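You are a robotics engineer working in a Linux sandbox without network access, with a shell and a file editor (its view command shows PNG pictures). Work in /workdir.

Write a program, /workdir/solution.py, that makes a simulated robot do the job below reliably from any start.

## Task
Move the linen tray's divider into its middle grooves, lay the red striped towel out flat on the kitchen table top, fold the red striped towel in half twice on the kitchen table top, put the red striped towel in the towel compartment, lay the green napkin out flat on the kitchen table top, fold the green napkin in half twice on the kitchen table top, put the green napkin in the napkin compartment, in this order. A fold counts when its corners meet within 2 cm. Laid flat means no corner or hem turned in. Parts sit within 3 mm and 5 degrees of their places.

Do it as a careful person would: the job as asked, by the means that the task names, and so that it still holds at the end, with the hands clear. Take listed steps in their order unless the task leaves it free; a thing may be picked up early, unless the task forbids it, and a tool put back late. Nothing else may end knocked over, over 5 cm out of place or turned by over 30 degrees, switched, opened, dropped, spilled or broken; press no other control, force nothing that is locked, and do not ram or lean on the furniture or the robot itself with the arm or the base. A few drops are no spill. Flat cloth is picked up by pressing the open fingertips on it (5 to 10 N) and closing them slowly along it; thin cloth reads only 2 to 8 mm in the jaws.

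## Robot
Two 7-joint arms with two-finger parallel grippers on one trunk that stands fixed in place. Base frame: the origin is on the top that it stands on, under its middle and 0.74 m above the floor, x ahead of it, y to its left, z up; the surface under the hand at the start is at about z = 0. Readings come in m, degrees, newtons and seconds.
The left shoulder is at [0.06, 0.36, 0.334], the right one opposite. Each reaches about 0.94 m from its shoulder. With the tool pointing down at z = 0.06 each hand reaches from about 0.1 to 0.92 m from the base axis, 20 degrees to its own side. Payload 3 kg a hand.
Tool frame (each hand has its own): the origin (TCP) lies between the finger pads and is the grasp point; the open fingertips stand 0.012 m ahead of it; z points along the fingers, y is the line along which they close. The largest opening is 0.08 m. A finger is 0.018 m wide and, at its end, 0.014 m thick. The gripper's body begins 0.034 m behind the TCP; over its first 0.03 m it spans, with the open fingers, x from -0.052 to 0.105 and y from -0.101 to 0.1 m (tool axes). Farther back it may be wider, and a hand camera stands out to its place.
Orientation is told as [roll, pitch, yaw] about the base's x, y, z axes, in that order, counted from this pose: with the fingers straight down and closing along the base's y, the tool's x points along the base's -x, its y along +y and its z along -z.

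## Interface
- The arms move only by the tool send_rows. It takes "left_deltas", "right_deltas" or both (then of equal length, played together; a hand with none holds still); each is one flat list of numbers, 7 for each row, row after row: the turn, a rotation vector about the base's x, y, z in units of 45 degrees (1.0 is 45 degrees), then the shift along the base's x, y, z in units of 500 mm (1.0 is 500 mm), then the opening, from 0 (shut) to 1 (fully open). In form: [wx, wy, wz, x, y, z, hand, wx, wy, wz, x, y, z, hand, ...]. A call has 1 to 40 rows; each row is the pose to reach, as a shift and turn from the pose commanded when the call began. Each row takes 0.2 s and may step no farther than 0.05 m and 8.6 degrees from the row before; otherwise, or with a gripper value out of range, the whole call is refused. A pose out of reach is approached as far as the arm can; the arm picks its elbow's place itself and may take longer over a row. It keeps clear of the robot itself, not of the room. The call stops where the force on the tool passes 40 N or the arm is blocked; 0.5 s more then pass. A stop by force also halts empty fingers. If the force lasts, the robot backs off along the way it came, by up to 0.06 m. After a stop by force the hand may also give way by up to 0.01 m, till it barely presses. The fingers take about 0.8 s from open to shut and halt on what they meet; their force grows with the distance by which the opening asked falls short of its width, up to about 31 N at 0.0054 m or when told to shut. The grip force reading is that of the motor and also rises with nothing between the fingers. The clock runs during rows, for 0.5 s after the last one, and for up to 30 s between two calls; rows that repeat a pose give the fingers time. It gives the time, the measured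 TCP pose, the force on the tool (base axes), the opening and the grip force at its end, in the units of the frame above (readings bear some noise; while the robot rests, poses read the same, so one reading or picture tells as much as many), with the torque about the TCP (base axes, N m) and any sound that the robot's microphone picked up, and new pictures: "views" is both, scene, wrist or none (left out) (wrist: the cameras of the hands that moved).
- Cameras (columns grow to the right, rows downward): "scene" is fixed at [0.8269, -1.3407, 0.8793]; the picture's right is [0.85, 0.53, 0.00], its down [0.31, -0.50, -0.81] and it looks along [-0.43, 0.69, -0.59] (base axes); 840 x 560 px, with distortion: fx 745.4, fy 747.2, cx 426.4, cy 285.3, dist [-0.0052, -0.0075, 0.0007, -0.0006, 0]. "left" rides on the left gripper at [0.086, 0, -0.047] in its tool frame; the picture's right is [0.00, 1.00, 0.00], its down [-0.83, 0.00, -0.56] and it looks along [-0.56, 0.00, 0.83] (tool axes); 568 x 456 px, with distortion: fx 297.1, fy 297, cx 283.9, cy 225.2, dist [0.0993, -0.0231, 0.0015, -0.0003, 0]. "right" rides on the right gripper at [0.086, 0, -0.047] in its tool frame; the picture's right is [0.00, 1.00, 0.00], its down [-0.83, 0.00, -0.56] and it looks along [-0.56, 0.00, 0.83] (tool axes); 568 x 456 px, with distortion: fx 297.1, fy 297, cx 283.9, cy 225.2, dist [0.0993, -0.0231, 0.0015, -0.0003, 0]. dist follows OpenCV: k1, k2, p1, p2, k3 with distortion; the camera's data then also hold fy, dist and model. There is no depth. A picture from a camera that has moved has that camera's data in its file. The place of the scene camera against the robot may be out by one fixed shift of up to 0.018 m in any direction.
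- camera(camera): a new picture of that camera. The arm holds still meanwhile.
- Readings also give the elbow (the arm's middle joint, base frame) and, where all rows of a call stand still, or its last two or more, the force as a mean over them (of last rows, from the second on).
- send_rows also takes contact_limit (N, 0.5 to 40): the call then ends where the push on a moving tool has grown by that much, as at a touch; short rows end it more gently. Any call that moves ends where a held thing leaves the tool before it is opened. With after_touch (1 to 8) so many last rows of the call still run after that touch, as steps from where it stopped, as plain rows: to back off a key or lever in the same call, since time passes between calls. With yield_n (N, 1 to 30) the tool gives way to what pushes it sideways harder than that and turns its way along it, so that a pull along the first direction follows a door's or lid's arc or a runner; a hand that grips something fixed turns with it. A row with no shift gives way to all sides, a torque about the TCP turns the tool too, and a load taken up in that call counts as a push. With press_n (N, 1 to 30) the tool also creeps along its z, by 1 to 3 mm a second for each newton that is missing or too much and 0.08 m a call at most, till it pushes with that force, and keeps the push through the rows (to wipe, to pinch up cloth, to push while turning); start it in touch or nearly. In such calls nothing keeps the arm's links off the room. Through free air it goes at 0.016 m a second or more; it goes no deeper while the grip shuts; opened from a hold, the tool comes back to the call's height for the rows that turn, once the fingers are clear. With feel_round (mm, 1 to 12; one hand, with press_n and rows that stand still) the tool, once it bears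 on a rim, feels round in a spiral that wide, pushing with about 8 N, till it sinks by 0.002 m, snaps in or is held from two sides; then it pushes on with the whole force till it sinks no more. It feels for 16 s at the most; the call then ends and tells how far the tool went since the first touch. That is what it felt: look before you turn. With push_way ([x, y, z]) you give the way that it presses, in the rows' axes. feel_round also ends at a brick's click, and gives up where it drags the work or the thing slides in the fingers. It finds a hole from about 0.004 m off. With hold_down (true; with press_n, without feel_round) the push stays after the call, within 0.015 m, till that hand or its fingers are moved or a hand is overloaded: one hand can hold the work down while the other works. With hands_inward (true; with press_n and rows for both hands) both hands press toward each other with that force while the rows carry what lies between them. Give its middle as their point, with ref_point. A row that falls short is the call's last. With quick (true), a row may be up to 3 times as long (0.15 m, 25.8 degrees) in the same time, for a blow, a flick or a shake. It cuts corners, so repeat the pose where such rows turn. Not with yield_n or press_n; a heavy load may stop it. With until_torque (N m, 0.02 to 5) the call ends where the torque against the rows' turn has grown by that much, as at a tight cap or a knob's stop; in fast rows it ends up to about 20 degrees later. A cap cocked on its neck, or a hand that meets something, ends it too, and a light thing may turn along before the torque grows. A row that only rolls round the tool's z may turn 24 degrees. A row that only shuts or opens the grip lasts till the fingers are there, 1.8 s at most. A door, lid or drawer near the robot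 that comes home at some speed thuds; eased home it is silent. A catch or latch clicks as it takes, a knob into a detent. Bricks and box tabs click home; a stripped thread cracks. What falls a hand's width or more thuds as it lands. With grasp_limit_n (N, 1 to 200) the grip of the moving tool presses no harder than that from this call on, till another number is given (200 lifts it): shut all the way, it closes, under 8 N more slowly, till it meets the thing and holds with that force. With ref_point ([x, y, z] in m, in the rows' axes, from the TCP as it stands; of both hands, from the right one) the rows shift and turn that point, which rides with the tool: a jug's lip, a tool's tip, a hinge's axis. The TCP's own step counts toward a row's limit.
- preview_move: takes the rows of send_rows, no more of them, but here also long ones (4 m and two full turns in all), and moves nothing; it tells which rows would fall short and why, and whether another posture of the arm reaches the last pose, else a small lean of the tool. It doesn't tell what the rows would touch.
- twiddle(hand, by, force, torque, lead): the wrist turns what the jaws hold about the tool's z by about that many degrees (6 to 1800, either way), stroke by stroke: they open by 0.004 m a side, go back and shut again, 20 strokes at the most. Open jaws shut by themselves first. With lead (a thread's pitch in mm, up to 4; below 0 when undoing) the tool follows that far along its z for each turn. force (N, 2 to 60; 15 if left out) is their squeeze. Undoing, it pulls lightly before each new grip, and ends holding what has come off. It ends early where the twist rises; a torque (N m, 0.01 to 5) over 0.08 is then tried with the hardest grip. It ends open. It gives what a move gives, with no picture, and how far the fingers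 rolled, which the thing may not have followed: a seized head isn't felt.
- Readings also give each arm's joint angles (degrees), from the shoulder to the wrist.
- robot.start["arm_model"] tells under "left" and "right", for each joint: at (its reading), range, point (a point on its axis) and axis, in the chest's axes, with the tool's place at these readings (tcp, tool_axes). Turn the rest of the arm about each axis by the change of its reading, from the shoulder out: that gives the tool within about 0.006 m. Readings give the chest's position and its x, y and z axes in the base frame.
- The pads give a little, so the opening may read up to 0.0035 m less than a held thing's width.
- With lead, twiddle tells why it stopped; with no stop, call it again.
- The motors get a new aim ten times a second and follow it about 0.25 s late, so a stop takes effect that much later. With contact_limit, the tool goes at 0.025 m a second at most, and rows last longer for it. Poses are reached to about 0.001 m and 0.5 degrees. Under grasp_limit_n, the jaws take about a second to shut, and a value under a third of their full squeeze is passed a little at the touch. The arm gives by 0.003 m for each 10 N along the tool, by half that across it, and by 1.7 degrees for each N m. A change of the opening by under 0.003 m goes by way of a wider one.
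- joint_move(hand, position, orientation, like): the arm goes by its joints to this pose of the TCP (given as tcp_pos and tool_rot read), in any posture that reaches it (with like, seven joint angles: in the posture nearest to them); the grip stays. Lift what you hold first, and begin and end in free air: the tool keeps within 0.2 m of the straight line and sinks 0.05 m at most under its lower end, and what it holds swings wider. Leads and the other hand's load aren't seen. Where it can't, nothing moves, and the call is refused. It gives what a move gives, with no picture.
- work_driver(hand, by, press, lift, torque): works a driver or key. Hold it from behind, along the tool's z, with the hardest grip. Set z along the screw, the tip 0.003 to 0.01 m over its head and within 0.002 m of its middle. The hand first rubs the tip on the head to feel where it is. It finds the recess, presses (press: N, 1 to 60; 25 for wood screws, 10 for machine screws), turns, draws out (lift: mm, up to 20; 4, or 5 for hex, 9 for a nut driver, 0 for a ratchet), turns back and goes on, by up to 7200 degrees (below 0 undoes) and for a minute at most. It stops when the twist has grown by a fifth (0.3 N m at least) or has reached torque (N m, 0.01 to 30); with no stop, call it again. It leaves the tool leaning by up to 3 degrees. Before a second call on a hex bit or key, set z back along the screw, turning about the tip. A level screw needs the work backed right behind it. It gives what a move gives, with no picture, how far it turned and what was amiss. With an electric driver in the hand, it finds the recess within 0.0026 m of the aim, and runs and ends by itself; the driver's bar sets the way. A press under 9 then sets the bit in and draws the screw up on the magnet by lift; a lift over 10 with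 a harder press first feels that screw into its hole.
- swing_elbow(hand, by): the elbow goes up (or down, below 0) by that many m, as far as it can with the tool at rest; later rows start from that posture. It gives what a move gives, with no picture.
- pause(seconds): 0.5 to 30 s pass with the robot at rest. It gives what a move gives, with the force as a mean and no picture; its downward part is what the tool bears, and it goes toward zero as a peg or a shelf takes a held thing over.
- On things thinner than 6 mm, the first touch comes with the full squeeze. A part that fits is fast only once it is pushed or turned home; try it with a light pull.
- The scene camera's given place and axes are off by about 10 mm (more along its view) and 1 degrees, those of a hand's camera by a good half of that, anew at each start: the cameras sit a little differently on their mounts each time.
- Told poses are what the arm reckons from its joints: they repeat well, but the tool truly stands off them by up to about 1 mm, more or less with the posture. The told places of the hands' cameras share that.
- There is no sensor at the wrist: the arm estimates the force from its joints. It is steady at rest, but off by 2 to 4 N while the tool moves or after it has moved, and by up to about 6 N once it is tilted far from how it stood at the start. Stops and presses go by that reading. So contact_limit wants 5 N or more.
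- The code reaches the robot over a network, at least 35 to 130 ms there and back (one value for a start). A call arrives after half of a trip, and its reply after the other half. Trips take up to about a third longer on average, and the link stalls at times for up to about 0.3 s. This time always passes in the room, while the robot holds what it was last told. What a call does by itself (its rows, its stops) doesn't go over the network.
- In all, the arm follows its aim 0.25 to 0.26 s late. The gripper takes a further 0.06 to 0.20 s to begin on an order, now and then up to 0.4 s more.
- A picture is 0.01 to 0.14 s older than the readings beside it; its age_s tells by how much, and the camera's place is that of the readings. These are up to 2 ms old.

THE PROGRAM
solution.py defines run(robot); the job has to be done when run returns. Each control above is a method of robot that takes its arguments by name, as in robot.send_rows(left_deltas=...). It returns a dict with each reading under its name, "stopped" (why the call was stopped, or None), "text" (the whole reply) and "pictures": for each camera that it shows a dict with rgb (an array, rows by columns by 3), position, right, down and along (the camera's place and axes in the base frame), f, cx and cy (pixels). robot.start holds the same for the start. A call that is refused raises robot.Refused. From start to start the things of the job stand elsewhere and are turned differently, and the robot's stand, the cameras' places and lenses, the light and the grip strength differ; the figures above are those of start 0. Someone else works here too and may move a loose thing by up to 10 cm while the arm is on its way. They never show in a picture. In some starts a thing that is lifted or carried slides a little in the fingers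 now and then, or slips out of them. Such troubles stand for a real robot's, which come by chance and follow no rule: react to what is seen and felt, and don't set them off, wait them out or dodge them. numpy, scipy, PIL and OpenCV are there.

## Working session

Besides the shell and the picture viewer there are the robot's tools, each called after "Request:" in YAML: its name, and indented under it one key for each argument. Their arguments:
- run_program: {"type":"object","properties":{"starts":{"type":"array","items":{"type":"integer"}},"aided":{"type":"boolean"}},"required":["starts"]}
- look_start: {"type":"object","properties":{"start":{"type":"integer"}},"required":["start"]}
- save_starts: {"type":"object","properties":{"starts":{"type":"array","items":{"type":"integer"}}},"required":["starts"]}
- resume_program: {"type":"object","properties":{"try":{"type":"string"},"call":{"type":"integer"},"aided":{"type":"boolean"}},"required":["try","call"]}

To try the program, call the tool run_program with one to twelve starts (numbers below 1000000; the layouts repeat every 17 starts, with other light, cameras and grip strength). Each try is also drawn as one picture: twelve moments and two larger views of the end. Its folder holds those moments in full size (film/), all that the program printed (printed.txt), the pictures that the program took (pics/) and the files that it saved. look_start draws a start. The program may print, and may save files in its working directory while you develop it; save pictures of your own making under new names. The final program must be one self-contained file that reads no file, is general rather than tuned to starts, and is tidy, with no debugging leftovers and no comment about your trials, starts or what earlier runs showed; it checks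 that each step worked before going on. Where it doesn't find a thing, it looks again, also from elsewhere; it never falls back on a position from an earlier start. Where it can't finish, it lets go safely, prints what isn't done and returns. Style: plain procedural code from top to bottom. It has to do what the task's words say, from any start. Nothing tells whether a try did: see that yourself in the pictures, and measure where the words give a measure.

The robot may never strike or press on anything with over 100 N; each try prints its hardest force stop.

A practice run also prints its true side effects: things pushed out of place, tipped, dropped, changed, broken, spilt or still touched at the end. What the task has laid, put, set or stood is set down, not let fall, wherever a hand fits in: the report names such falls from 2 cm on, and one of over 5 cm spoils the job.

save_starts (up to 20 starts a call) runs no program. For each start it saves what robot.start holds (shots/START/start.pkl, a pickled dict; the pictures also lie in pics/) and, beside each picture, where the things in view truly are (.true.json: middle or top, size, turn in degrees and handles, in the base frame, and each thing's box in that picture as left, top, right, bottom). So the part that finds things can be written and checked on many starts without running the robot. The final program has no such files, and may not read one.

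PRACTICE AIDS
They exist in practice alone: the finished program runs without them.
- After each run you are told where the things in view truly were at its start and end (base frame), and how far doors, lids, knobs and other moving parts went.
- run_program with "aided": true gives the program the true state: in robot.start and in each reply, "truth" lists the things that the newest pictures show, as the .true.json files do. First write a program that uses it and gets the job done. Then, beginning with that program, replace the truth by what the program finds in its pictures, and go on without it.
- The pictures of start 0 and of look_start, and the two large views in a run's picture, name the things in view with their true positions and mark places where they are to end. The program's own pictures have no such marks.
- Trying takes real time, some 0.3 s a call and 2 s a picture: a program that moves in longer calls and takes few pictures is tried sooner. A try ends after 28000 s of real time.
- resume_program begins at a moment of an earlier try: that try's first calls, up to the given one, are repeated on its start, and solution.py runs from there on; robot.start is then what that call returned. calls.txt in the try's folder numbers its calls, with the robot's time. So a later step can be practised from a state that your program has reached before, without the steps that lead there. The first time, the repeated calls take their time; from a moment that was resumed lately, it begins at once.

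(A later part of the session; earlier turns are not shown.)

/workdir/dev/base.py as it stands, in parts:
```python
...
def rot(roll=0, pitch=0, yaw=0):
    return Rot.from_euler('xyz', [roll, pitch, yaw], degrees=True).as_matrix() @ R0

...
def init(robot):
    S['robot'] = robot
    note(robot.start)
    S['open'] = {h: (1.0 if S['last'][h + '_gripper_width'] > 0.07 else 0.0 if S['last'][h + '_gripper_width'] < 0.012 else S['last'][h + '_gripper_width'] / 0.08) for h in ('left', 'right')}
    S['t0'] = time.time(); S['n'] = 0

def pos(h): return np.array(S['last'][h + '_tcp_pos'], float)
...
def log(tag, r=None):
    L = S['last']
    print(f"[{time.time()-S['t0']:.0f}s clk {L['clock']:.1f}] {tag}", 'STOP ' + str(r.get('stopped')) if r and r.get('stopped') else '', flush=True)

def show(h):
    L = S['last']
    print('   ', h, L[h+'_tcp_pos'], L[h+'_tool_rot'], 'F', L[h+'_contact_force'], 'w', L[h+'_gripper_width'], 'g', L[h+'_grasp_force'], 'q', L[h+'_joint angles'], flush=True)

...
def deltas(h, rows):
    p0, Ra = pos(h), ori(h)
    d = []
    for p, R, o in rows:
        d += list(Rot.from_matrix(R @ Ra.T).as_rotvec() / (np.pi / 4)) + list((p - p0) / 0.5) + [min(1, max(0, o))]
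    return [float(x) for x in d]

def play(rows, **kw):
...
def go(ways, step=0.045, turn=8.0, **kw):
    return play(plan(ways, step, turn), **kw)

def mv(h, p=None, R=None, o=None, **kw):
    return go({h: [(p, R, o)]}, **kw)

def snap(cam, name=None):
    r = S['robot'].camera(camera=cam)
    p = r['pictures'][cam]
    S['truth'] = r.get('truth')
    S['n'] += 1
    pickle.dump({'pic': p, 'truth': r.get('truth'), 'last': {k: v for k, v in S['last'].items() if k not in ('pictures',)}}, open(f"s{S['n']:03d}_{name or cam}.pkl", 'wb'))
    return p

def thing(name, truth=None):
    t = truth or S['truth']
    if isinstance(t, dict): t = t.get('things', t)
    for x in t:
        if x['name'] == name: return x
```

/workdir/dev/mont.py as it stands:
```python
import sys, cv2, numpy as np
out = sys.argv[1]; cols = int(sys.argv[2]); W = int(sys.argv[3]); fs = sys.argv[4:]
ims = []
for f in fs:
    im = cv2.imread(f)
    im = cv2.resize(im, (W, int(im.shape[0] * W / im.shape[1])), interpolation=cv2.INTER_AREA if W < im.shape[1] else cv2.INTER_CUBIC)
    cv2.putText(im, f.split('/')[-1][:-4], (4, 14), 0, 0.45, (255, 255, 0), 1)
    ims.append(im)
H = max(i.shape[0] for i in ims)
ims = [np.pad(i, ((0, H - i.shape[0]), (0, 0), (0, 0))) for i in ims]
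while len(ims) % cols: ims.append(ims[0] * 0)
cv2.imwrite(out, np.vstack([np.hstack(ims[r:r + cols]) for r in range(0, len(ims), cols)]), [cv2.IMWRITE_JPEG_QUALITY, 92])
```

View /workdir/tmp/m.jpg

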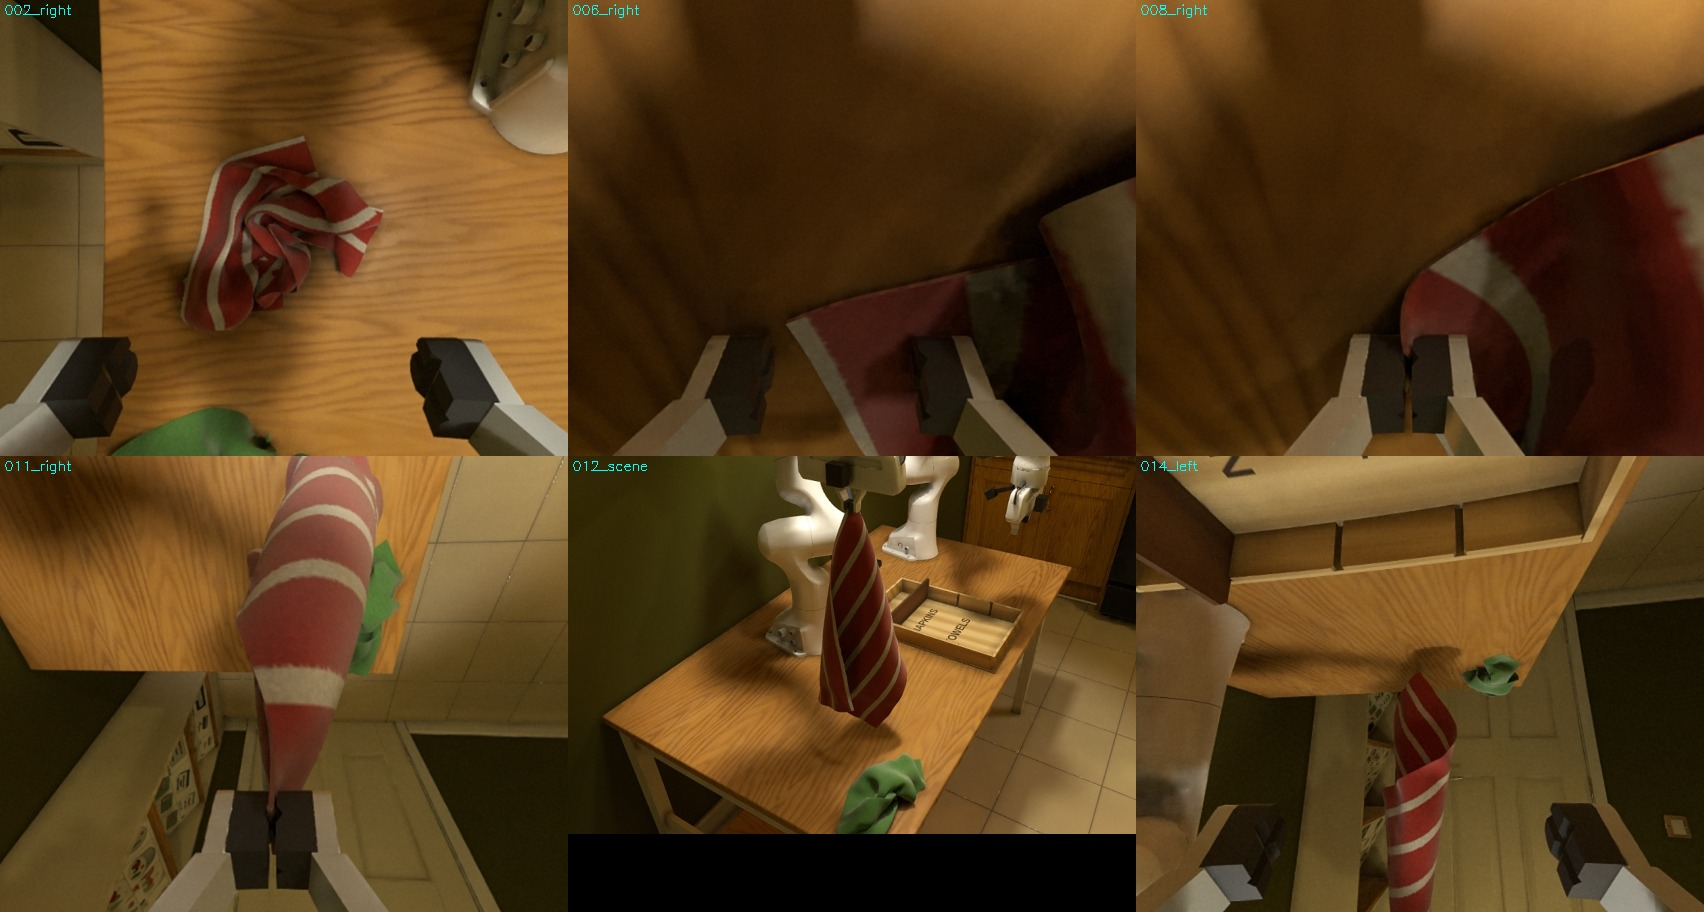

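```bash
cd /workdir/dev && cat >> base.py <<'EOF'

BASE = {'left': np.array([0.06, 0.36]), 'right': np.array([0.06, -0.36])}
def azim(h, p): return np.degrees(np.arctan2(p[1] - BASE[h][1], p[0] - BASE[h][0]))
def Rz(a): return Rot.from_euler('z', a, degrees=True).as_matrix()
def lean(R, d, a):
    """tilt so the fingers point toward horizontal direction d (deg) by a deg"""
    ax = np.array([np.sin(np.radians(d)), -np.cos(np.radians(d)), 0])
    return Rot.from_rotvec(ax * np.radians(a)).as_matrix() @ R
def pick_yaw(h, p, close_dir, pref=0):
    """yaw whose closing line is along close_dir (deg); nearest to azimuth + pref"""
    a = azim(h, p) + pref
    y = close_dir - 90
    return a + (y - a + 90) % 180 - 90
def pinch(h, p, yaw, o=0.5, z0=0.1, tag='', force=7):
    R = rot(0, 0, yaw)
    r = go({h: [([p[0], p[1], z0], R, o), ([p[0], p[1], 0.022 + max(0, p[2])], None, None)]}); log('above' + tag, r); show(h)
    rows = {h: [(pos(h), R, x) for x in [o] * 5 + list(np.linspace(o, 0, 6))[1:] + [0, 0]]}
    r = play(rows, press_n=force); log('pinch' + tag, r); show(h)
    return r
def corners(name, r=None):
    return np.array(thing(name)['own_corners'])
def look(h, c, z=0.42, yaw=0, name=None):
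    R = rot(0, 34, yaw)
    p = np.array([c[0], c[1], z]) - R @ np.array([0.086, 0, -0.047])
    r = mv(h, p, R, 1.0); log('look', r); show(h)
    return snap(h, name)
EOF
cat > e2.py <<'EOF'
def run(robot):
    init(robot)
    seed = int(abs(robot.start['right_tcp_pos'][0]) * 10000)
    name = 'green napkin' if seed % 2 else 'red striped towel'
    print(name)
    tw = thing(name, robot.start['truth'])
    pv = robot.preview_move(right_deltas=deltas('right', [(np.array([0.4, 0.0, 0.3]), rot(0, 0, 40), 1), (np.array([0.4, 0.45, 0.02]), rot(0, 0, 40), 1)]))
    print(pv)
    mv('left', [0.45, 0.45, 0.35], rot(0, 0, 0))
    look('right', tw['centre'], 0.42, -30)
    C = corners(name); cen = np.array(tw['centre'])
    k = 1 if name[0] == 'g' else 3
    d = cen[:2] - C[k, :2]; d /= np.linalg.norm(d)
    p = C[k].copy(); p[:2] += 0.015 * d
    yaw = pick_yaw('right', p, np.degrees(np.arctan2(d[1], d[0])), 30)
    pinch('right', p, yaw)
    H = 0.62
    r = go({'right': [([p[0], p[1], 0.15], None, None), ([0.42, -0.55, H], lean(rot(0, 0, 0), -20, 20), None), ([0.52, -0.2, H], lean(rot(0, 0, 30), 30, 40), None), ([0.42, 0.28, 0.58], lean(rot(0, 0, 60), 60, 60), None)]}); log('carry', r); show('right')
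    snap('scene'); print(corners(name))
    r = go({'right': [([0.42, 0.33, 0.45], None, None), ([0.42, 0.10, 0.15], lean(rot(0, 0, 60), 90, 40), None), ([0.42, -0.02, 0.13], None, None)]}, step=0.035); log('lay', r); show('right')
    look('left', [0.42, 0.33], 0.40, -90); C = corners(name); print(C)
    k2 = (k + 2) % 4
    d = pos('right')[:2] - C[k2, :2]; d /= np.linalg.norm(d)
    p = C[k2].copy(); p[:2] += 0.015 * d
    pinch('left', p, pick_yaw('left', p, np.degrees(np.arctan2(d[1], d[0]))))
    r = go({'left': [([p[0], p[1], 0.15], None, None), ([0.42, 0.45, 0.3], None, None)], 'right': [([0.42, 0.0, 0.25], None, None), ([0.42, 0.0, 0.35], None, None)]}); log('lift', r); show('left'); show('right')
    snap('scene'); print(corners(name))
    r = go({'left': [([0.32, 0.45, 0.3], None, None), ([0.35, 0.45, 0.2], None, None), ([0.54, 0.45, 0.04], None, None)], 'right': [([0.32, 0.0, 0.3], None, None), ([0.35, 0.0, 0.2], None, None), ([0.54, 0.0, 0.1], None, None)]}, step=0.03); log('lay2', r); show('left'); show('right')
    snap('scene'); print(corners(name))
    r = mv('left', o=0.6); 
    r = mv('left', pos('left') + [0, 0, 0.15])
    look('left', [0.42, 0.33], 0.45, 0); C = corners(name); print(C)
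EOF
cat base.py e2.py > ../solution.py
```

```text
(no output)
```

Request:
run_program:
  starts: [0,1,2,3]
  aided: true

```text
start 0: the program crashed; ended at 25 s after 13 calls; force stops 0; side effects: none; picture: runs/003_start0/film.png
truly, at the start (base frame, m): tray divider middle [0.243, -0.097, 0.045], turned 90.0 degrees; red striped towel middle [0.242, -0.696, 0.016], its own corners [[0.243, -0.768, 0.003], [0.321, -0.677, 0.001], [0.282, -0.594, 0.01], [0.106, -0.653, 0.002]], 27% lying open; towel compartment top [0.457, -0.097, 0.006], turned 90.0 degrees; green napkin middle [0.517, -0.743, 0.021], its own corners [[0.494, -0.744, 0.001], [0.532, -0.615, 0.001], [0.465, -0.693, 0.001], [0.52, -0.891, 0.002]], 24% lying open; napkin compartment top [0.249, -0.097, 0.006], turned 90.0 degrees; linen tray middle [0.353, -0.097, 0.028], turned 90.0 degrees
truly, at the end (base frame, m): tray divider middle [0.243, -0.097, 0.045], turned 90.0 degrees; red striped towel middle [0.242, -0.696, 0.016], its own corners [[0.243, -0.769, 0.003], [0.321, -0.677, 0.001], [0.282, -0.594, 0.01], [0.106, -0.652, 0.002]], 28% lying open; towel compartment top [0.457, -0.097, 0.006], turned 90.0 degrees; green napkin middle [0.517, -0.743, 0.021], its own corners [[0.494, -0.744, 0.001], [0.532, -0.615, 0.001], [0.465, -0.693, 0.001], [0.52, -0.891, 0.002]], 24% lying open; linen tray middle [0.353, -0.097, 0.028], turned 90.0 degrees
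tures': {}}
[5s clk 5.1] look 
    right [0.2808, -0.7195, 0.3328] [0.3, 33.9, -30.0] F [0.6, 1.3, 1.6] w 0.08 g 0.1 q [-35.8, -1.9, -16.4, 118.9, -12.4, 94.9, -19.4]
[13s clk 8.8] above 
    right [0.1202, -0.6572, 0.0237] [-0.2, 0.3, -107.7] F [1.2, -0.1, 0.7] w 0.04 g 0.0 q [-74.4, 15.0, 5.2, 167.3, 35.1, -2.4, 3.2]
[24s clk 12.4] pinch 
    right [0.1206, -0.6567, 0.0146] [0.2, 0.0, -107.7] F [0.3, 0.6, 2.6] w 0.0 g 23.6 q [-80.3, 17.8, 10.6, 166.8, 35.3, -5.4, 2.4]
[28s clk 15.9] carry STOP stopped in row 10 (right hand): the arm was blocked (forearm on something outside); the commanded pose is now the measured one
    right [0.2086, -0.6256, 0.2876] [1.7, -6.9, -76.2] F [1.0, -0.1, 1.1] w 0.0 g 23.4 q [-41.1, -51.0, -21.3, 168.1, -21.0, 55.4, 31.4]
[[ 0.243 -0.769  0.003]
 [ 0.321 -0.677  0.001]
 [ 0.282 -0.594  0.01 ]
 [ 0.106 -0.652  0.002]]
[32s clk 17.4] lay STOP stopped in row 2 (right hand): the arm was blocked (forearm on something outside); the commanded pose is now the measured one
    right [0.2119, -0.6068, 0.2886] [1.4, -6.9, -76.3] F [0.2, 1.2, 0.2] w 0.0 g 23.1 q [-40.7, -54.5, -18.9, 170.0, -19.9, 57.5, 33.2]
[35s clk 20.4] look 
    left [0.4199, 0.2849, 0.3128] [0.0, 34.1, -90.0] F [-1.1, -4.3, 3.0] w 0.08 g 0.1 q [33.1, -21.8, -6.3, 144.9, -33.0, 76.9, -48.9]
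[[ 0.243 -0.769  0.003]
 [ 0.321 -0.677  0.001]
 [ 0.282 -0.594  0.01 ]
 [ 0.106 -0.652  0.002]]
[41s clk 24.4] above 
    left [0.3448, -0.356, 0.1702] [-2.1, 10.8, -112.2] F [2.0, -0.2, 1.6] w 0.0529 g 0.0 q [67.3, 71.6, 9.6, 26.1, -14.7, 92.2, -40.2]
Traceback (most recent call last):
  File "solution.py", line 145, in run
    pinch('left', p, pick_yaw('left', p, np.degrees(np.arctan2(d[1], d[0]))))
    ~~~~~^^^^^^^^^^^^^^^^^^^^^^^^^^^^^^^^^^^^^^^^^^^^^^^^^^^^^^^^^^^^^^^^^^^^
  File "solution.py", line 112, in pinch
    r = play(rows, press_n=force); log('pinch' + tag, r); show(h)
  File "solution.py", line 71, in play
    r = note(S['robot'].send_rows(**args, **kw))
             ~~~~~~~~~~~~~~~~~~~~^^^^^^^^^^^^^^
Refused: row 1 steps farther than a row can; nothing moved

start 1: the program crashed; ended at 28 s after 13 calls; force stops 0; side effects: red towel is still touched; picture: runs/003_start1/film.png
truly, at the start (base frame, m): tray divider middle [0.243, -0.097, 0.045], turned 90.0 degrees; red striped towel middle [0.225, -0.643, 0.02], its own corners [[0.232, -0.697, 0.001], [0.302, -0.623, 0.001], [0.263, -0.549, 0.004], [0.102, -0.661, 0.001]], 26% lying open; towel compartment top [0.457, -0.097, 0.006], turned 90.0 degrees; green napkin middle [0.451, -0.733, 0.02], its own corners [[0.429, -0.718, 0.001], [0.467, -0.613, 0.001], [0.404, -0.693, 0.011], [0.468, -0.877, 0.001]], 18% lying open; napkin compartment top [0.249, -0.097, 0.006], turned 90.0 degrees; linen tray middle [0.353, -0.097, 0.028], turned 90.0 degrees
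truly, at the end (base frame, m): tray divider middle [0.243, -0.097, 0.045], turned 90.0 degrees; red striped towel middle [0.42, 0.291, 0.352], its own corners [[0.414, 0.31, 0.235], [0.42, 0.248, 0.125], [0.349, 0.281, 0.272], [0.435, 0.298, 0.545]], 14% lying open; towel compartment top [0.457, -0.097, 0.006], turned 90.0 degrees; green napkin middle [0.451, -0.733, 0.02], its own corners [[0.429, -0.718, 0.001], [0.467, -0.613, 0.001], [0.404, -0.693, 0.011], [0.468, -0.877, 0.001]], 18% lying open; napkin compartment top [0.249, -0.097, 0.006], turned 90.0 degrees
7, 0.001]], 'lies_open': 0.18}, {'name': 'napkin compartment', 'top': [0.249, -0.097, 0.006], 'size': [0.254, 0.196], 'yaw': 90.0}, {'name': 'linen tray', 'centre': [0.353, -0.097, 0.028], 'size': [0.276, 0.424, 0.055], 'yaw': 90.0, 'tilt': 0, 'foot_top_z': [0.0, 0.055]}], 'pictures': {}}
[7s clk 5.5] look 
    right [0.2638, -0.6654, 0.3326] [0.0, 33.9, -29.8] F [2.5, 0.3, 3.0] w 0.08 g 0.1 q [-47.6, -10.9, -2.2, 129.0, -11.3, 94.1, -17.3]
[13s clk 8.4] above 
    right [0.1172, -0.6596, 0.0235] [0.2, 0.0, -81.7] F [0.5, -0.8, 1.7] w 0.04 g 0.0 q [-78.9, 14.9, 6.2, 168.1, 24.8, -3.3, -16.0]
[28s clk 12.6] pinch 
    right [0.1174, -0.6589, 0.0151] [-0.2, 0.2, -81.7] F [0.8, -0.9, 5.8] w 0.0025 g 41.2 q [-78.6, 17.2, 6.2, 167.5, 24.9, -4.8, -15.8]
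[62s clk 20.7] carry 
    right [0.4188, 0.2801, 0.5793] [0.6, -60.3, 59.4] F [0.8, -2.2, 1.3] w 0.0025 g 41.3 q [19.2, 9.2, 43.1, 99.5, -19.6, 13.9, 14.9]
[[0.413 0.361 0.267]
 [0.424 0.303 0.149]
 [0.406 0.296 0.294]
 [0.445 0.295 0.563]]
[70s clk 21.9] lay 
    right [0.4195, 0.2912, 0.5487] [0.5, -60.2, 59.5] F [-0.1, -3.3, 1.8] w 0.0025 g 41.3 q [23.4, 12.0, 38.9, 100.1, -27.0, 11.2, 21.2]
[86s clk 26.4] look 
    left [0.4382, 0.3883, 0.3361] [6.7, 12.1, -32.0] F [-0.5, -0.1, -0.5] w 0.08 g 0.0 q [92.7, -83.0, -58.5, 135.9, -63.4, 119.6, 21.2]
[[0.41  0.312 0.234]
 [0.421 0.255 0.124]
 [0.346 0.273 0.274]
 [0.436 0.298 0.546]]
[93s clk 27.8] above 
    left [0.4371, 0.3824, 0.324] [6.4, 11.5, -30.6] F [-0.5, 0.9, -1.0] w 0.0729 g 0.0 q [91.5, -82.2, -60.0, 137.5, -63.3, 116.6, 22.8]
Traceback (most recent call last):
  File "solution.py", line 145, in run
    pinch('left', p, pick_yaw('left', p, np.degrees(np.arctan2(d[1], d[0]))))
    ~~~~~^^^^^^^^^^^^^^^^^^^^^^^^^^^^^^^^^^^^^^^^^^^^^^^^^^^^^^^^^^^^^^^^^^^^
  File "solution.py", line 112, in pinch
    r = play(rows, press_n=force); log('pinch' + tag, r); show(h)
  File "solution.py", line 71, in play
    r = note(S['robot'].send_rows(**args, **kw))
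             ~~~~~~~~~~~~~~~~~~~~^^^^^^^^^^^^^^
Refused: row 1 steps farther than a row can; nothing moved

start 2: the program crashed; ended at 26 s after 13 calls; force stops 0; side effects: red towel is still touched; picture: runs/003_start2/film.png
truly, at the start (base frame, m): tray divider middle [0.243, -0.097, 0.045], turned 90.0 degrees; red striped towel middle [0.224, -0.733, 0.021], its own corners [[0.272, -0.824, 0.003], [0.265, -0.71, 0.002], [0.262, -0.61, 0.001], [0.102, -0.802, 0.001]], 27% lying open; kitchen table top top [0.198, -0.182, 0.0], turned 90.0 degrees; towel compartment top [0.457, -0.097, 0.006], turned 90.0 degrees; green napkin middle [0.517, -0.711, 0.022], its own corners [[0.496, -0.722, 0.003], [0.533, -0.599, 0.001], [0.48, -0.676, 0.001], [0.491, -0.859, 0.002]], 24% lying open; napkin compartment top [0.249, -0.097, 0.006], turned 90.0 degrees; linen tray middle [0.353, -0.097, 0.028], turned 90.0 degrees
truly, at the end (base frame, m): tray divider middle [0.243, -0.097, 0.045], turned 90.0 degrees; red striped towel middle [0.412, 0.294, 0.324], its own corners [[0.425, 0.386, 0.213], [0.389, 0.23, 0.095], [0.45, 0.249, 0.25], [0.441, 0.299, 0.531]], 15% lying open; towel compartment top [0.457, -0.097, 0.006], turned 90.0 degrees; green napkin middle [0.517, -0.711, 0.022], its own corners [[0.496, -0.722, 0.003], [0.533, -0.599, 0.001], [0.48, -0.676, 0.001], [0.491, -0.859, 0.002]], 24% lying open
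, 'lies_open': 0.24}, {'name': 'napkin compartment', 'top': [0.249, -0.097, 0.006], 'size': [0.254, 0.196], 'yaw': 90.0}, {'name': 'linen tray', 'centre': [0.353, -0.097, 0.028], 'size': [0.276, 0.424, 0.055], 'yaw': 90.0, 'tilt': 0, 'foot_top_z': [0.0, 0.055]}], 'pictures': {}}
[7s clk 4.8] look 
    right [0.2625, -0.7559, 0.3325] [0.2, 33.8, -30.1] F [0.8, -0.9, -1.4] w 0.0799 g 0.1 q [-43.6, 1.3, -12.7, 115.3, -13.9, 94.3, -23.4]
[11s clk 7.2] above 
    right [0.1159, -0.7949, 0.0242] [-0.1, 0.4, -60.4] F [-1.7, 0.5, -2.4] w 0.04 g 0.1 q [-66.9, 23.6, -11.5, 145.7, 21.1, 12.3, -37.8]
[24s clk 11.2] pinch 
    right [0.1155, -0.7955, 0.014] [0.0, -0.3, -60.4] F [-0.7, -0.2, 6.5] w 0.0025 g 32.3 q [-69.3, 25.4, -9.0, 145.2, 22.9, 10.2, -39.6]
[54s clk 19.7] carry 
    right [0.4204, 0.2815, 0.5768] [0.5, -59.8, 59.4] F [-2.2, -1.2, -1.1] w 0.0025 g 32.0 q [4.3, 14.2, 60.2, 97.8, -34.1, 16.8, 24.3]
[[0.349 0.367 0.256]
 [0.432 0.367 0.124]
 [0.415 0.295 0.275]
 [0.441 0.292 0.559]]
[61s clk 20.7] lay 
    right [0.4197, 0.2921, 0.5477] [0.4, -59.9, 59.5] F [-1.3, -1.9, -0.7] w 0.0025 g 32.0 q [10.2, 16.1, 54.1, 98.3, -40.4, 14.4, 30.0]
[74s clk 24.4] look 
    left [0.4391, 0.3884, 0.336] [7.0, 12.3, -32.0] F [-0.5, 0.2, 0.0] w 0.0799 g 0.1 q [94.2, -84.8, -58.2, 135.6, -64.4, 121.6, 22.1]
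[[0.423 0.376 0.217]
 [0.407 0.239 0.095]
 [0.453 0.259 0.25 ]
 [0.442 0.3   0.531]]
[79s clk 25.7] above 
    left [0.4375, 0.3839, 0.3297] [6.5, 11.7, -31.5] F [-1.0, 0.2, -1.0] w 0.0742 g 0.0 q [93.8, -85.3, -58.8, 136.6, -64.6, 120.4, 23.1]
Traceback (most recent call last):
  File "solution.py", line 145, in run
    pinch('left', p, pick_yaw('left', p, np.degrees(np.arctan2(d[1], d[0]))))
    ~~~~~^^^^^^^^^^^^^^^^^^^^^^^^^^^^^^^^^^^^^^^^^^^^^^^^^^^^^^^^^^^^^^^^^^^^
  File "solution.py", line 112, in pinch
    r = play(rows, press_n=force); log('pinch' + tag, r); show(h)
  File "solution.py", line 71, in play
    r = note(S['robot'].send_rows(**args, **kw))
             ~~~~~~~~~~~~~~~~~~~~^^^^^^^^^^^^^^
Refused: row 1 steps farther than a row can; nothing moved

start 3: the program crashed; ended at 28 s after 13 calls; force stops 0; side effects: green napkin is still touched; picture: runs/003_start3/film.png
truly, at the start (base frame, m): tray divider middle [0.243, -0.097, 0.045], turned 90.0 degrees; red striped towel middle [0.198, -0.708, 0.018], its own corners [[0.206, -0.763, 0.001], [0.273, -0.662, 0.001], [0.196, -0.601, 0.001], [0.033, -0.769, 0.002]], 30% lying open; towel compartment top [0.457, -0.097, 0.006], turned 90.0 degrees; green napkin middle [0.507, -0.746, 0.018], its own corners [[0.48, -0.727, 0.001], [0.501, -0.607, 0.001], [0.464, -0.699, 0.024], [0.555, -0.888, 0.003]], 21% lying open; napkin compartment top [0.249, -0.097, 0.006], turned 90.0 degrees; linen tray middle [0.353, -0.097, 0.028], turned 90.0 degrees
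truly, at the end (base frame, m): tray divider middle [0.243, -0.097, 0.045], turned 90.0 degrees; red striped towel middle [0.198, -0.708, 0.018], its own corners [[0.206, -0.763, 0.001], [0.273, -0.662, 0.001], [0.196, -0.601, 0.001], [0.033, -0.769, 0.002]], 30% lying open; towel compartment top [0.457, -0.097, 0.006], turned 90.0 degrees; green napkin middle [0.408, 0.289, 0.3], its own corners [[0.442, 0.245, 0.217], [0.422, 0.301, 0.529], [0.415, 0.336, 0.235], [0.41, 0.237, 0.098]], 15% lying open; napkin compartment top [0.249, -0.097, 0.006], turned 90.0 degrees
88, 0.003]], 'lies_open': 0.21}, {'name': 'napkin compartment', 'top': [0.249, -0.097, 0.006], 'size': [0.254, 0.196], 'yaw': 90.0}, {'name': 'linen tray', 'centre': [0.353, -0.097, 0.028], 'size': [0.276, 0.424, 0.055], 'yaw': 90.0, 'tilt': 0, 'foot_top_z': [0.0, 0.055]}], 'pictures': {}}
[7s clk 5.5] look 
    right [0.546, -0.7687, 0.3326] [0.1, 34.0, -30.0] F [-0.8, -0.8, 1.9] w 0.0801 g 0.0 q [-33.5, 47.9, -10.1, 44.8, 0.7, 121.1, -12.3]
[14s clk 8.2] above 
    right [0.5019, -0.6217, 0.0234] [-0.1, -0.2, 2.6] F [-0.5, -0.3, 2.0] w 0.04 g 0.0 q [-28.8, 29.3, -1.5, 132.6, 2.5, 17.9, -35.0]
[30s clk 12.3] pinch 
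    right [0.502, -0.6218, 0.0137] [-0.2, 0.3, 2.6] F [-1.5, -0.3, 6.8] w 0.0014 g 20.8 q [-28.3, 30.9, -1.9, 131.8, 2.1, 17.4, -34.5]
[63s clk 20.9] carry 
    right [0.4206, 0.2793, 0.5778] [0.8, -59.9, 59.3] F [-0.1, -1.1, 2.3] w 0.0014 g 20.6 q [5.5, 12.8, 58.2, 98.6, -30.1, 15.9, 21.6]
[[0.398 0.255 0.255]
 [0.424 0.285 0.566]
 [0.453 0.33  0.273]
 [0.419 0.279 0.124]]
[72s clk 22.7] lay 
    right [0.4194, 0.2943, 0.5403] [0.7, -59.9, 59.4] F [-0.4, -0.9, 5.2] w 0.0014 g 20.3 q [13.4, 15.7, 50.3, 98.9, -39.0, 12.9, 29.5]
[81s clk 26.3] look 
    left [0.4387, 0.3866, 0.3364] [6.9, 12.4, -32.7] F [-0.1, 0.5, 0.2] w 0.0801 g 0.1 q [96.9, -88.5, -57.3, 135.2, -65.9, 125.3, 23.3]
[[0.473 0.251 0.218]
 [0.423 0.3   0.529]
 [0.417 0.34  0.236]
 [0.382 0.216 0.102]]
[88s clk 27.6] above 
    left [0.4383, 0.3871, 0.3364] [6.9, 12.4, -32.6] F [0.3, 0.3, 0.8] w 0.0739 g 0.0 q [96.8, -88.5, -57.3, 135.3, -65.9, 125.3, 23.4]
Traceback (most recent call last):
  File "solution.py", line 145, in run
    pinch('left', p, pick_yaw('left', p, np.degrees(np.arctan2(d[1], d[0]))))
    ~~~~~^^^^^^^^^^^^^^^^^^^^^^^^^^^^^^^^^^^^^^^^^^^^^^^^^^^^^^^^^^^^^^^^^^^^
  File "solution.py", line 112, in pinch
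    r = play(rows, press_n=force); log('pinch' + tag, r); show(h)
  File "solution.py", line 71, in play
    r = note(S['robot'].send_rows(**args, **kw))
             ~~~~~~~~~~~~~~~~~~~~^^^^^^^^^^^^^^
Refused: row 1 steps farther than a row can; nothing moved
```

```bash
cd /workdir; ls runs
```

```text
002_start0
003_start0
003_start1
003_start2
003_start3
```

```bash
cd /workdir; head -c 2500 runs/003_start1/printed.txt; echo; cat runs/003_start1/calls.txt
```

```text
red striped towel
{'stopped': None, 'text': 'right hand would fall short: row 1, 2 (row 1: the arm would meet the other arm; short by 0.092 m and 8.0 degrees; no clear posture reaches the last pose from here)', 'right hand would fall short': 'row 1, 2 (row 1: the arm would meet the other arm; short by 0.092 m and 8.0 degrees; no clear posture reaches the last pose from here)', 'truth': [{'name': 'tray divider', 'centre': [0.243, -0.097, 0.045], 'size': [0.264, 0.006, 0.078], 'yaw': 90.0, 'tilt': 0, 'foot_top_z': [0.006, 0.084]}, {'name': 'red striped towel', 'centre': [0.225, -0.643, 0.02], 'corners': [[0.193, -0.503, 0.018], [0.102, -0.661, 0.001], [0.289, -0.747, 0.011], [0.307, -0.639, 0.027]], 'top_z': 0.061, 'own_corners': [[0.232, -0.697, 0.001], [0.302, -0.623, 0.001], [0.263, -0.549, 0.004], [0.102, -0.661, 0.001]], 'lies_open': 0.26}, {'name': 'towel compartment', 'top': [0.457, -0.097, 0.006], 'size': [0.254, 0.196], 'yaw': 90.0}, {'name': 'green napkin', 'centre': [0.451, -0.733, 0.02], 'corners': [[0.439, -0.629, 0.001], [0.429, -0.86, 0.014], [0.468, -0.877, 0.001], [0.467, -0.613, 0.001]], 'top_z': 0.061, 'own_corners': [[0.429, -0.718, 0.001], [0.467, -0.613, 0.001], [0.404, -0.693, 0.011], [0.468, -0.877, 0.001]], 'lies_open': 0.18}, {'name': 'napkin compartment', 'top': [0.249, -0.097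, 0.006], 'size': [0.254, 0.196], 'yaw': 90.0}, {'name': 'linen tray', 'centre': [0.353, -0.097, 0.028], 'size': [0.276, 0.424, 0.055], 'yaw': 90.0, 'tilt': 0, 'foot_top_z': [0.0, 0.055]}], 'pictures': {}}
[7s clk 5.5] look 
    right [0.2638, -0.6654, 0.3326] [0.0, 33.9, -29.8] F [2.5, 0.3, 3.0] w 0.08 g 0.1 q [-47.6, -10.9, -2.2, 129.0, -11.3, 94.1, -17.3]
[13s clk 8.4] above 
    right [0.1172, -0.6596, 0.0235] [0.2, 0.0, -81.7] F [0.5, -0.8, 1.7] w 0.04 g 0.0 q [-78.9, 14.9, 6.2, 168.1, 24.8, -3.3, -16.0]
[28s clk 12.6] pinch 
    right [0.1174, -0.6589, 0.0151] [-0.2, 0.2, -81.7] F [0.8, -0.9, 5.8] w 0.0025 g 41.2 q [-78.6, 17.2, 6.2, 167.5, 24.9, -4.8, -15.8]
[62s clk 20.7] carry 
    right [0.4188, 0.2801, 0.5793] [0.6, -60.3, 59.4] F [0.8, -2.2, 1.3] w 0.0025 g 41.3 q [19.2, 9.2, 43.1, 99.5, -19.6, 13.9, 14.9]
[[0.413 0.361 0.267]
 [0.424 0.303 0.149]
 [0.406 0.296 0.294]
 [0.445 0.295 0.563]]
[70s clk 21.9] lay 
    right [0.4195, 0.2912, 0.5487] [0.5, -60.2, 59.5] F [-0.1, -3.3, 1.8] w 0.0025 g 41.3 q [23.4, 12.0, 38.9, 100.1, -27.0, 11.2, 21.2]
[86s clk 26.4] look 
    left [0.4382, 0.3883, 0.3361] [6.7, 12.1, -32.0] F [-0.5, -0.1, -0.5] w 0.08 g 0.
1 0.1 s preview_move
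2 3.7 s send_rows
3 5.5 s send_rows
4 5.6 s camera
5 8.4 s send_rows
6 12.6 s send_rows
7 20.7 s send_rows
8 20.8 s camera
9 21.9 s send_rows
10 26.4 s send_rows
11 26.5 s camera
12 27.8 s send_rows
```

View /workdir/runs/003_start2/film.png

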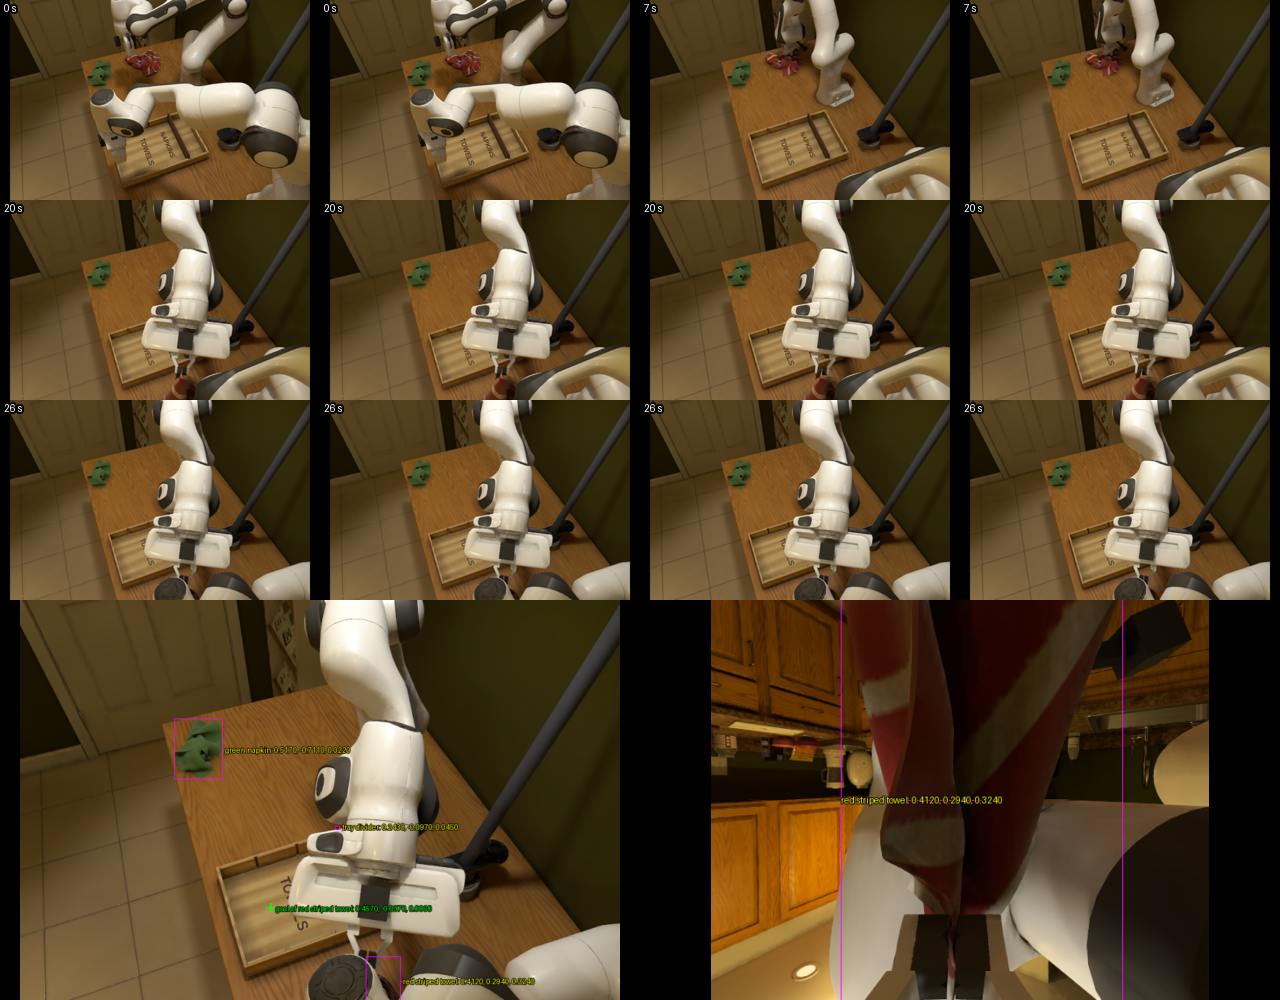

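```bash
cd /workdir/runs; ls 003_start1/pics; python3 /workdir/dev/mont.py /workdir/tmp/m.jpg 3 568 003_start0/pics/004_right.png 003_start1/pics/004_right.png 003_start2/pics/004_right.png 003_start1/pics/*8_scene.png 003_start1/pics/01*_left.png 003_start2/pics/01*_left.png 2>&1 | tail -1
```

```text
000_left.json
000_left.png
000_right.json
000_right.png
000_scene.json
000_scene.png
005_right.json
005_right.png
011_scene.json
011_scene.png
015_left.json
015_left.png
AttributeError: 'NoneType' object has no attribute 'shape'
```

View /workdir/runs/003_start1/film.png

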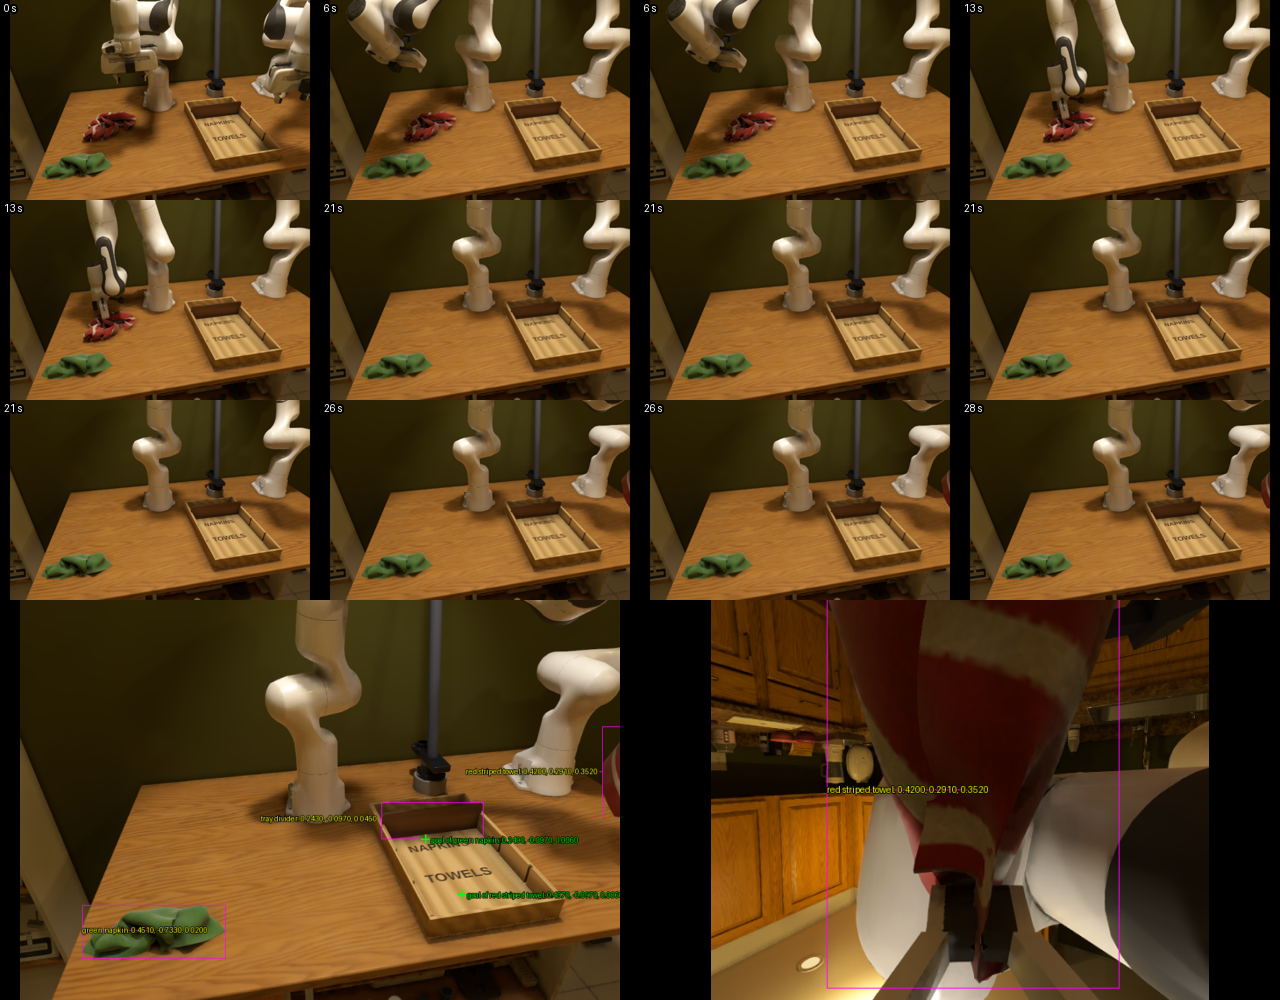

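```bash
cd /workdir/dev && cat > kin.py <<'EOF'
import numpy as np, pickle
from scipy.spatial.transform import Rotation as Rot
from scipy.optimize import least_squares
M = pickle.load(open('/workdir/shots/0/start.pkl','rb'))['arm_model']
R0 = np.diag([-1.0, 1.0, -1.0])
def rot(roll=0, pitch=0, yaw=0): return Rot.from_euler('xyz', [roll, pitch, yaw], degrees=True).as_matrix() @ R0
def lean(R, d, a):
    ax = np.array([np.sin(np.radians(d)), -np.cos(np.radians(d)), 0])
    return Rot.from_rotvec(ax * np.radians(a)).as_matrix() @ R
def rodr(a, t):
    K = np.array([[0,-a[2],a[1]],[a[2],0,-a[0]],[-a[1],a[0],0]])
    return np.eye(3)+np.sin(t)*K+(1-np.cos(t))*K@K
def fk(h, q):
    m = M[h]; R = np.eye(3); t = np.array([0,0,0.334]); P=[]; A=[]
    for i in range(7):
        a = np.array(m['axis'][i]); a=a/np.linalg.norm(a); p = np.array(m['point'][i])
        P.append(R@p+t); A.append(R@a)
        Ri = rodr(a, np.radians(q[i]-m['at'][i]))
        t = t + R@(p - Ri@p); R = R@Ri
    return R@np.array(m['tcp'])+t, R@np.array(m['tool_axes']).T, np.array(P), np.array(A)
def ik(h, p, R, q0=None, w3=0.02):
    lo, hi = np.array(M[h]['range']).T
    if q0 is None:
        az = np.degrees(np.arctan2(p[1]-(0.36 if h=='left' else -0.36), p[0]-0.06)); s = -1 if h=='left' else 1
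        yaw = Rot.from_matrix(R@R0).as_euler('xyz',degrees=True)[2]
        q7 = (s*(az-yaw)+225)%360-225
        q0 = np.array([s*az, 10, 0, 120, 0, 50, q7])
    q0 = np.clip(q0, lo+1, hi-1)
    def f(q):
        pp, RR, _, _ = fk(h, q)
        return np.r_[(pp-p)*1000, np.degrees(Rot.from_matrix(RR@R.T).as_rotvec())*3, w3*(q-q0)]
    r = least_squares(f, q0, bounds=(lo, hi))
    return r.x, np.linalg.norm(r.fun[:6])
def caps(h, q):
    p, R, P, A = fk(h, q); x,y,z = R.T
    sh, j3, el, wr = P[0], P[2], P[3], P[4]
    f = A[4]*np.sign(A[4]@(wr-el)); back = wr - f*0.384
    return [('base', sh-[0,0,0.33], sh, 0.07), ('sh', sh-A[1]*0.06, sh+A[1]*0.06, 0.065), ('upper', sh, j3, 0.06), ('el', el-A[3]*0.06, el+A[3]*0.06, 0.06),
            ('fore', back+f*0.04, wr, 0.058), ('wr', wr-A[5]*0.05, wr+A[5]*0.05, 0.052), ('l7', p-z*0.265, p-z*0.11, 0.046),
            ('hand', p-z*0.065-y*0.072, p-z*0.065+y*0.072, 0.033), ('cam', p-z*0.06-x*0.035, p-z*0.055+x*0.09, 0.02), ('fing', p, p-z*0.04, 0.015)]
def segd(a,b,c,d):
    s = np.linspace(0,1,15)[:,None]
    return np.linalg.norm((a+s*(b-a))[:,None]-(c+s*(d-c))[None],axis=2).min()
def gap(ql, qr):
    return min((round(segd(a[1],a[2],b[1],b[2])-a[3]-b[3],3), a[0], b[0]) for a in caps('left',ql) for b in caps('right',qr))
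def back(h,q): return min(min(c[1][0],c[2][0])-c[3] for c in caps(h,q))
def test(L, Rr):
    out=''
    if L: ql,el = ik('left', np.array(L[0]), L[1]); out+=f'L err {el:.0f} q {np.round(ql)} back {back("left",ql):.2f} '
    if Rr: qr,er = ik('right', np.array(Rr[0]), Rr[1]); out+=f'R err {er:.0f} q {np.round(qr)} back {back("right",qr):.2f} '
    if L and Rr: out+=str(gap(ql,qr))
    print(out)
if __name__=='__main__':
    print(back('right',[-41.1, -51.0, -21.3, 168.1, -21.0, 55.4, 31.4]), back('right',[-40.7, -54.5, -18.9, 170.0, -19.9, 57.5, 33.2]), back('right',M['right']['at']))
    print(gap([94.2, -84.8, -58.2, 135.6, -64.4, 121.6, 22.1],[10.2, 16.1, 54.1, 98.3, -40.4, 14.4, 30.0]))
    print(fk('right',[10.2, 16.1, 54.1, 98.3, -40.4, 14.4, 30.0])[0])
    for r in [0.24,0.26,0.28,0.3,0.34,0.38]:
        for z in [0.014,0.1,0.2,0.3,0.4,0.55]:
            print(r,z,end=' '); test(([0.06+r*0.9,0.36+r*0.436,z],rot(0,0,-90)),None)
EOF
python3 kin.py
```

```text
-0.21538461786056845 -0.22366796442461595 -0.1949
(np.float64(0.005), 'l7', 'fing')
[0.41952911 0.29234958 0.54764231]
0.24 0.014 L err 0 q [ -68.   20.   19.  164. -108.    7.  -31.] back -0.06 
0.24 0.1 L err 10 q [-149.   75.   87.  174.  -90.   76.  -66.] back -0.26 
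0.24 0.2 L err 2 q [ -82.  -99.   71.  174.   72.  101. -167.] back -0.06 
0.24 0.3 L err 0 q [ -26.  -61.    0.  171.   -0.   70. -116.] back -0.25 
0.24 0.4 L err 0 q [ -26.  -61.   -0.  156.   -0.   85. -116.] back -0.25 
0.24 0.55 L err 0 q [ -26.  -53.    0.  130.    0.  103. -116.] back -0.23 
0.26 0.014 L err 0 q [ -57.   19.   11.  162. -101.    4.  -36.] back -0.06 
0.26 0.1 L err 0 q [-149.   40.   97.  174.  -76.   41.  -68.] back -0.18 
0.26 0.2 L err 0 q [ -70.  -64.   58.  174.   56.   68. -155.] back -0.10 
0.26 0.3 L err 0 q [ -26.  -55.   -0.  168.   -0.   67. -116.] back -0.23 
0.26 0.4 L err 0 q [ -26.  -57.   -0.  154.   -0.   82. -116.] back -0.24 
0.26 0.55 L err 0 q [ -26.  -50.   -0.  129.   -0.  101. -116.] back -0.22 
0.28 0.014 L err 0 q [ -26.   17.    0.  172.    0.   -9. -116.] back -0.03 
0.28 0.1 L err 0 q [ -73.  -17.   63.  174.   49.   21. -148.] back -0.06 
0.28 0.2 L err 0 q [ -50.  -42.   32.  174.   28.   47. -135.] back -0.14 
0.28 0.3 L err 0 q [ -26.  -50.    0.  166.   -0.   64. -116.] back -0.22 
0.28 0.4 L err 0 q [ -26.  -52.    0.  152.    0.   80. -116.] back -0.23 
0.28 0.55 L err 0 q [ -26.  -47.    0.  127.    0.  100. -116.] back -0.21 
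0.3 0.014 L err 0 q [ -26.   17.    0.  169.    0.   -6. -116.] back -0.03 
0.3 0.1 L err 0 q [ -26.   -8.    0.  174.   -0.   14. -116.] back -0.04 
0.3 0.2 L err 0 q [ -26.  -33.    0.  172.   -0.   41. -116.] back -0.15 
0.3 0.3 L err 0 q [ -26.  -45.    0.  163.   -0.   62. -116.] back -0.20 
0.3 0.4 L err 0 q [ -26.  -48.   -0.  150.   -0.   78. -116.] back -0.21 
0.3 0.55 L err 0 q [ -26.  -43.    0.  125.    0.   98. -116.] back -0.19 
0.34 0.014 L err 0 q [ -26.   19.    0.  163.    0.   -1. -116.] back -0.03 
0.34 0.1 L err 0 q [ -26.   -3.   -0.  167.   -0.   16. -116.] back -0.03 
0.34 0.2 L err 0 q [ -26.  -24.    0.  165.   -0.   38. -116.] back -0.11 
0.34 0.3 L err 0 q [ -26.  -36.    0.  158.    0.   58. -116.] back -0.17 
0.34 0.4 L err 0 q [ -26.  -40.   -0.  145.   -0.   75. -116.] back -0.18 
0.34 0.55 L err 0 q [ -26.  -37.   -0.  121.    0.   96. -116.] back -0.17 
0.38 0.014 L err 0 q [ -26.   21.    0.  156.    0.    3. -116.] back -0.03 
0.38 0.1 L err 0 q [ -26.    2.   -0.  160.    0.   18. -116.] back -0.03 
0.38 0.2 L err 0 q [ -26.  -16.    0.  158.    0.   38. -116.] back -0.08 
0.38 0.3 L err 0 q [ -26.  -28.    0.  151.    0.   56. -116.] back -0.13 
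0.38 0.4 L err 0 q [ -26.  -32.    0.  140.    0.   72. -116.] back -0.15 
0.38 0.55 L err 0 q [ -26.  -30.   -0.  116.    0.   94. -116.] back -0.14 
```

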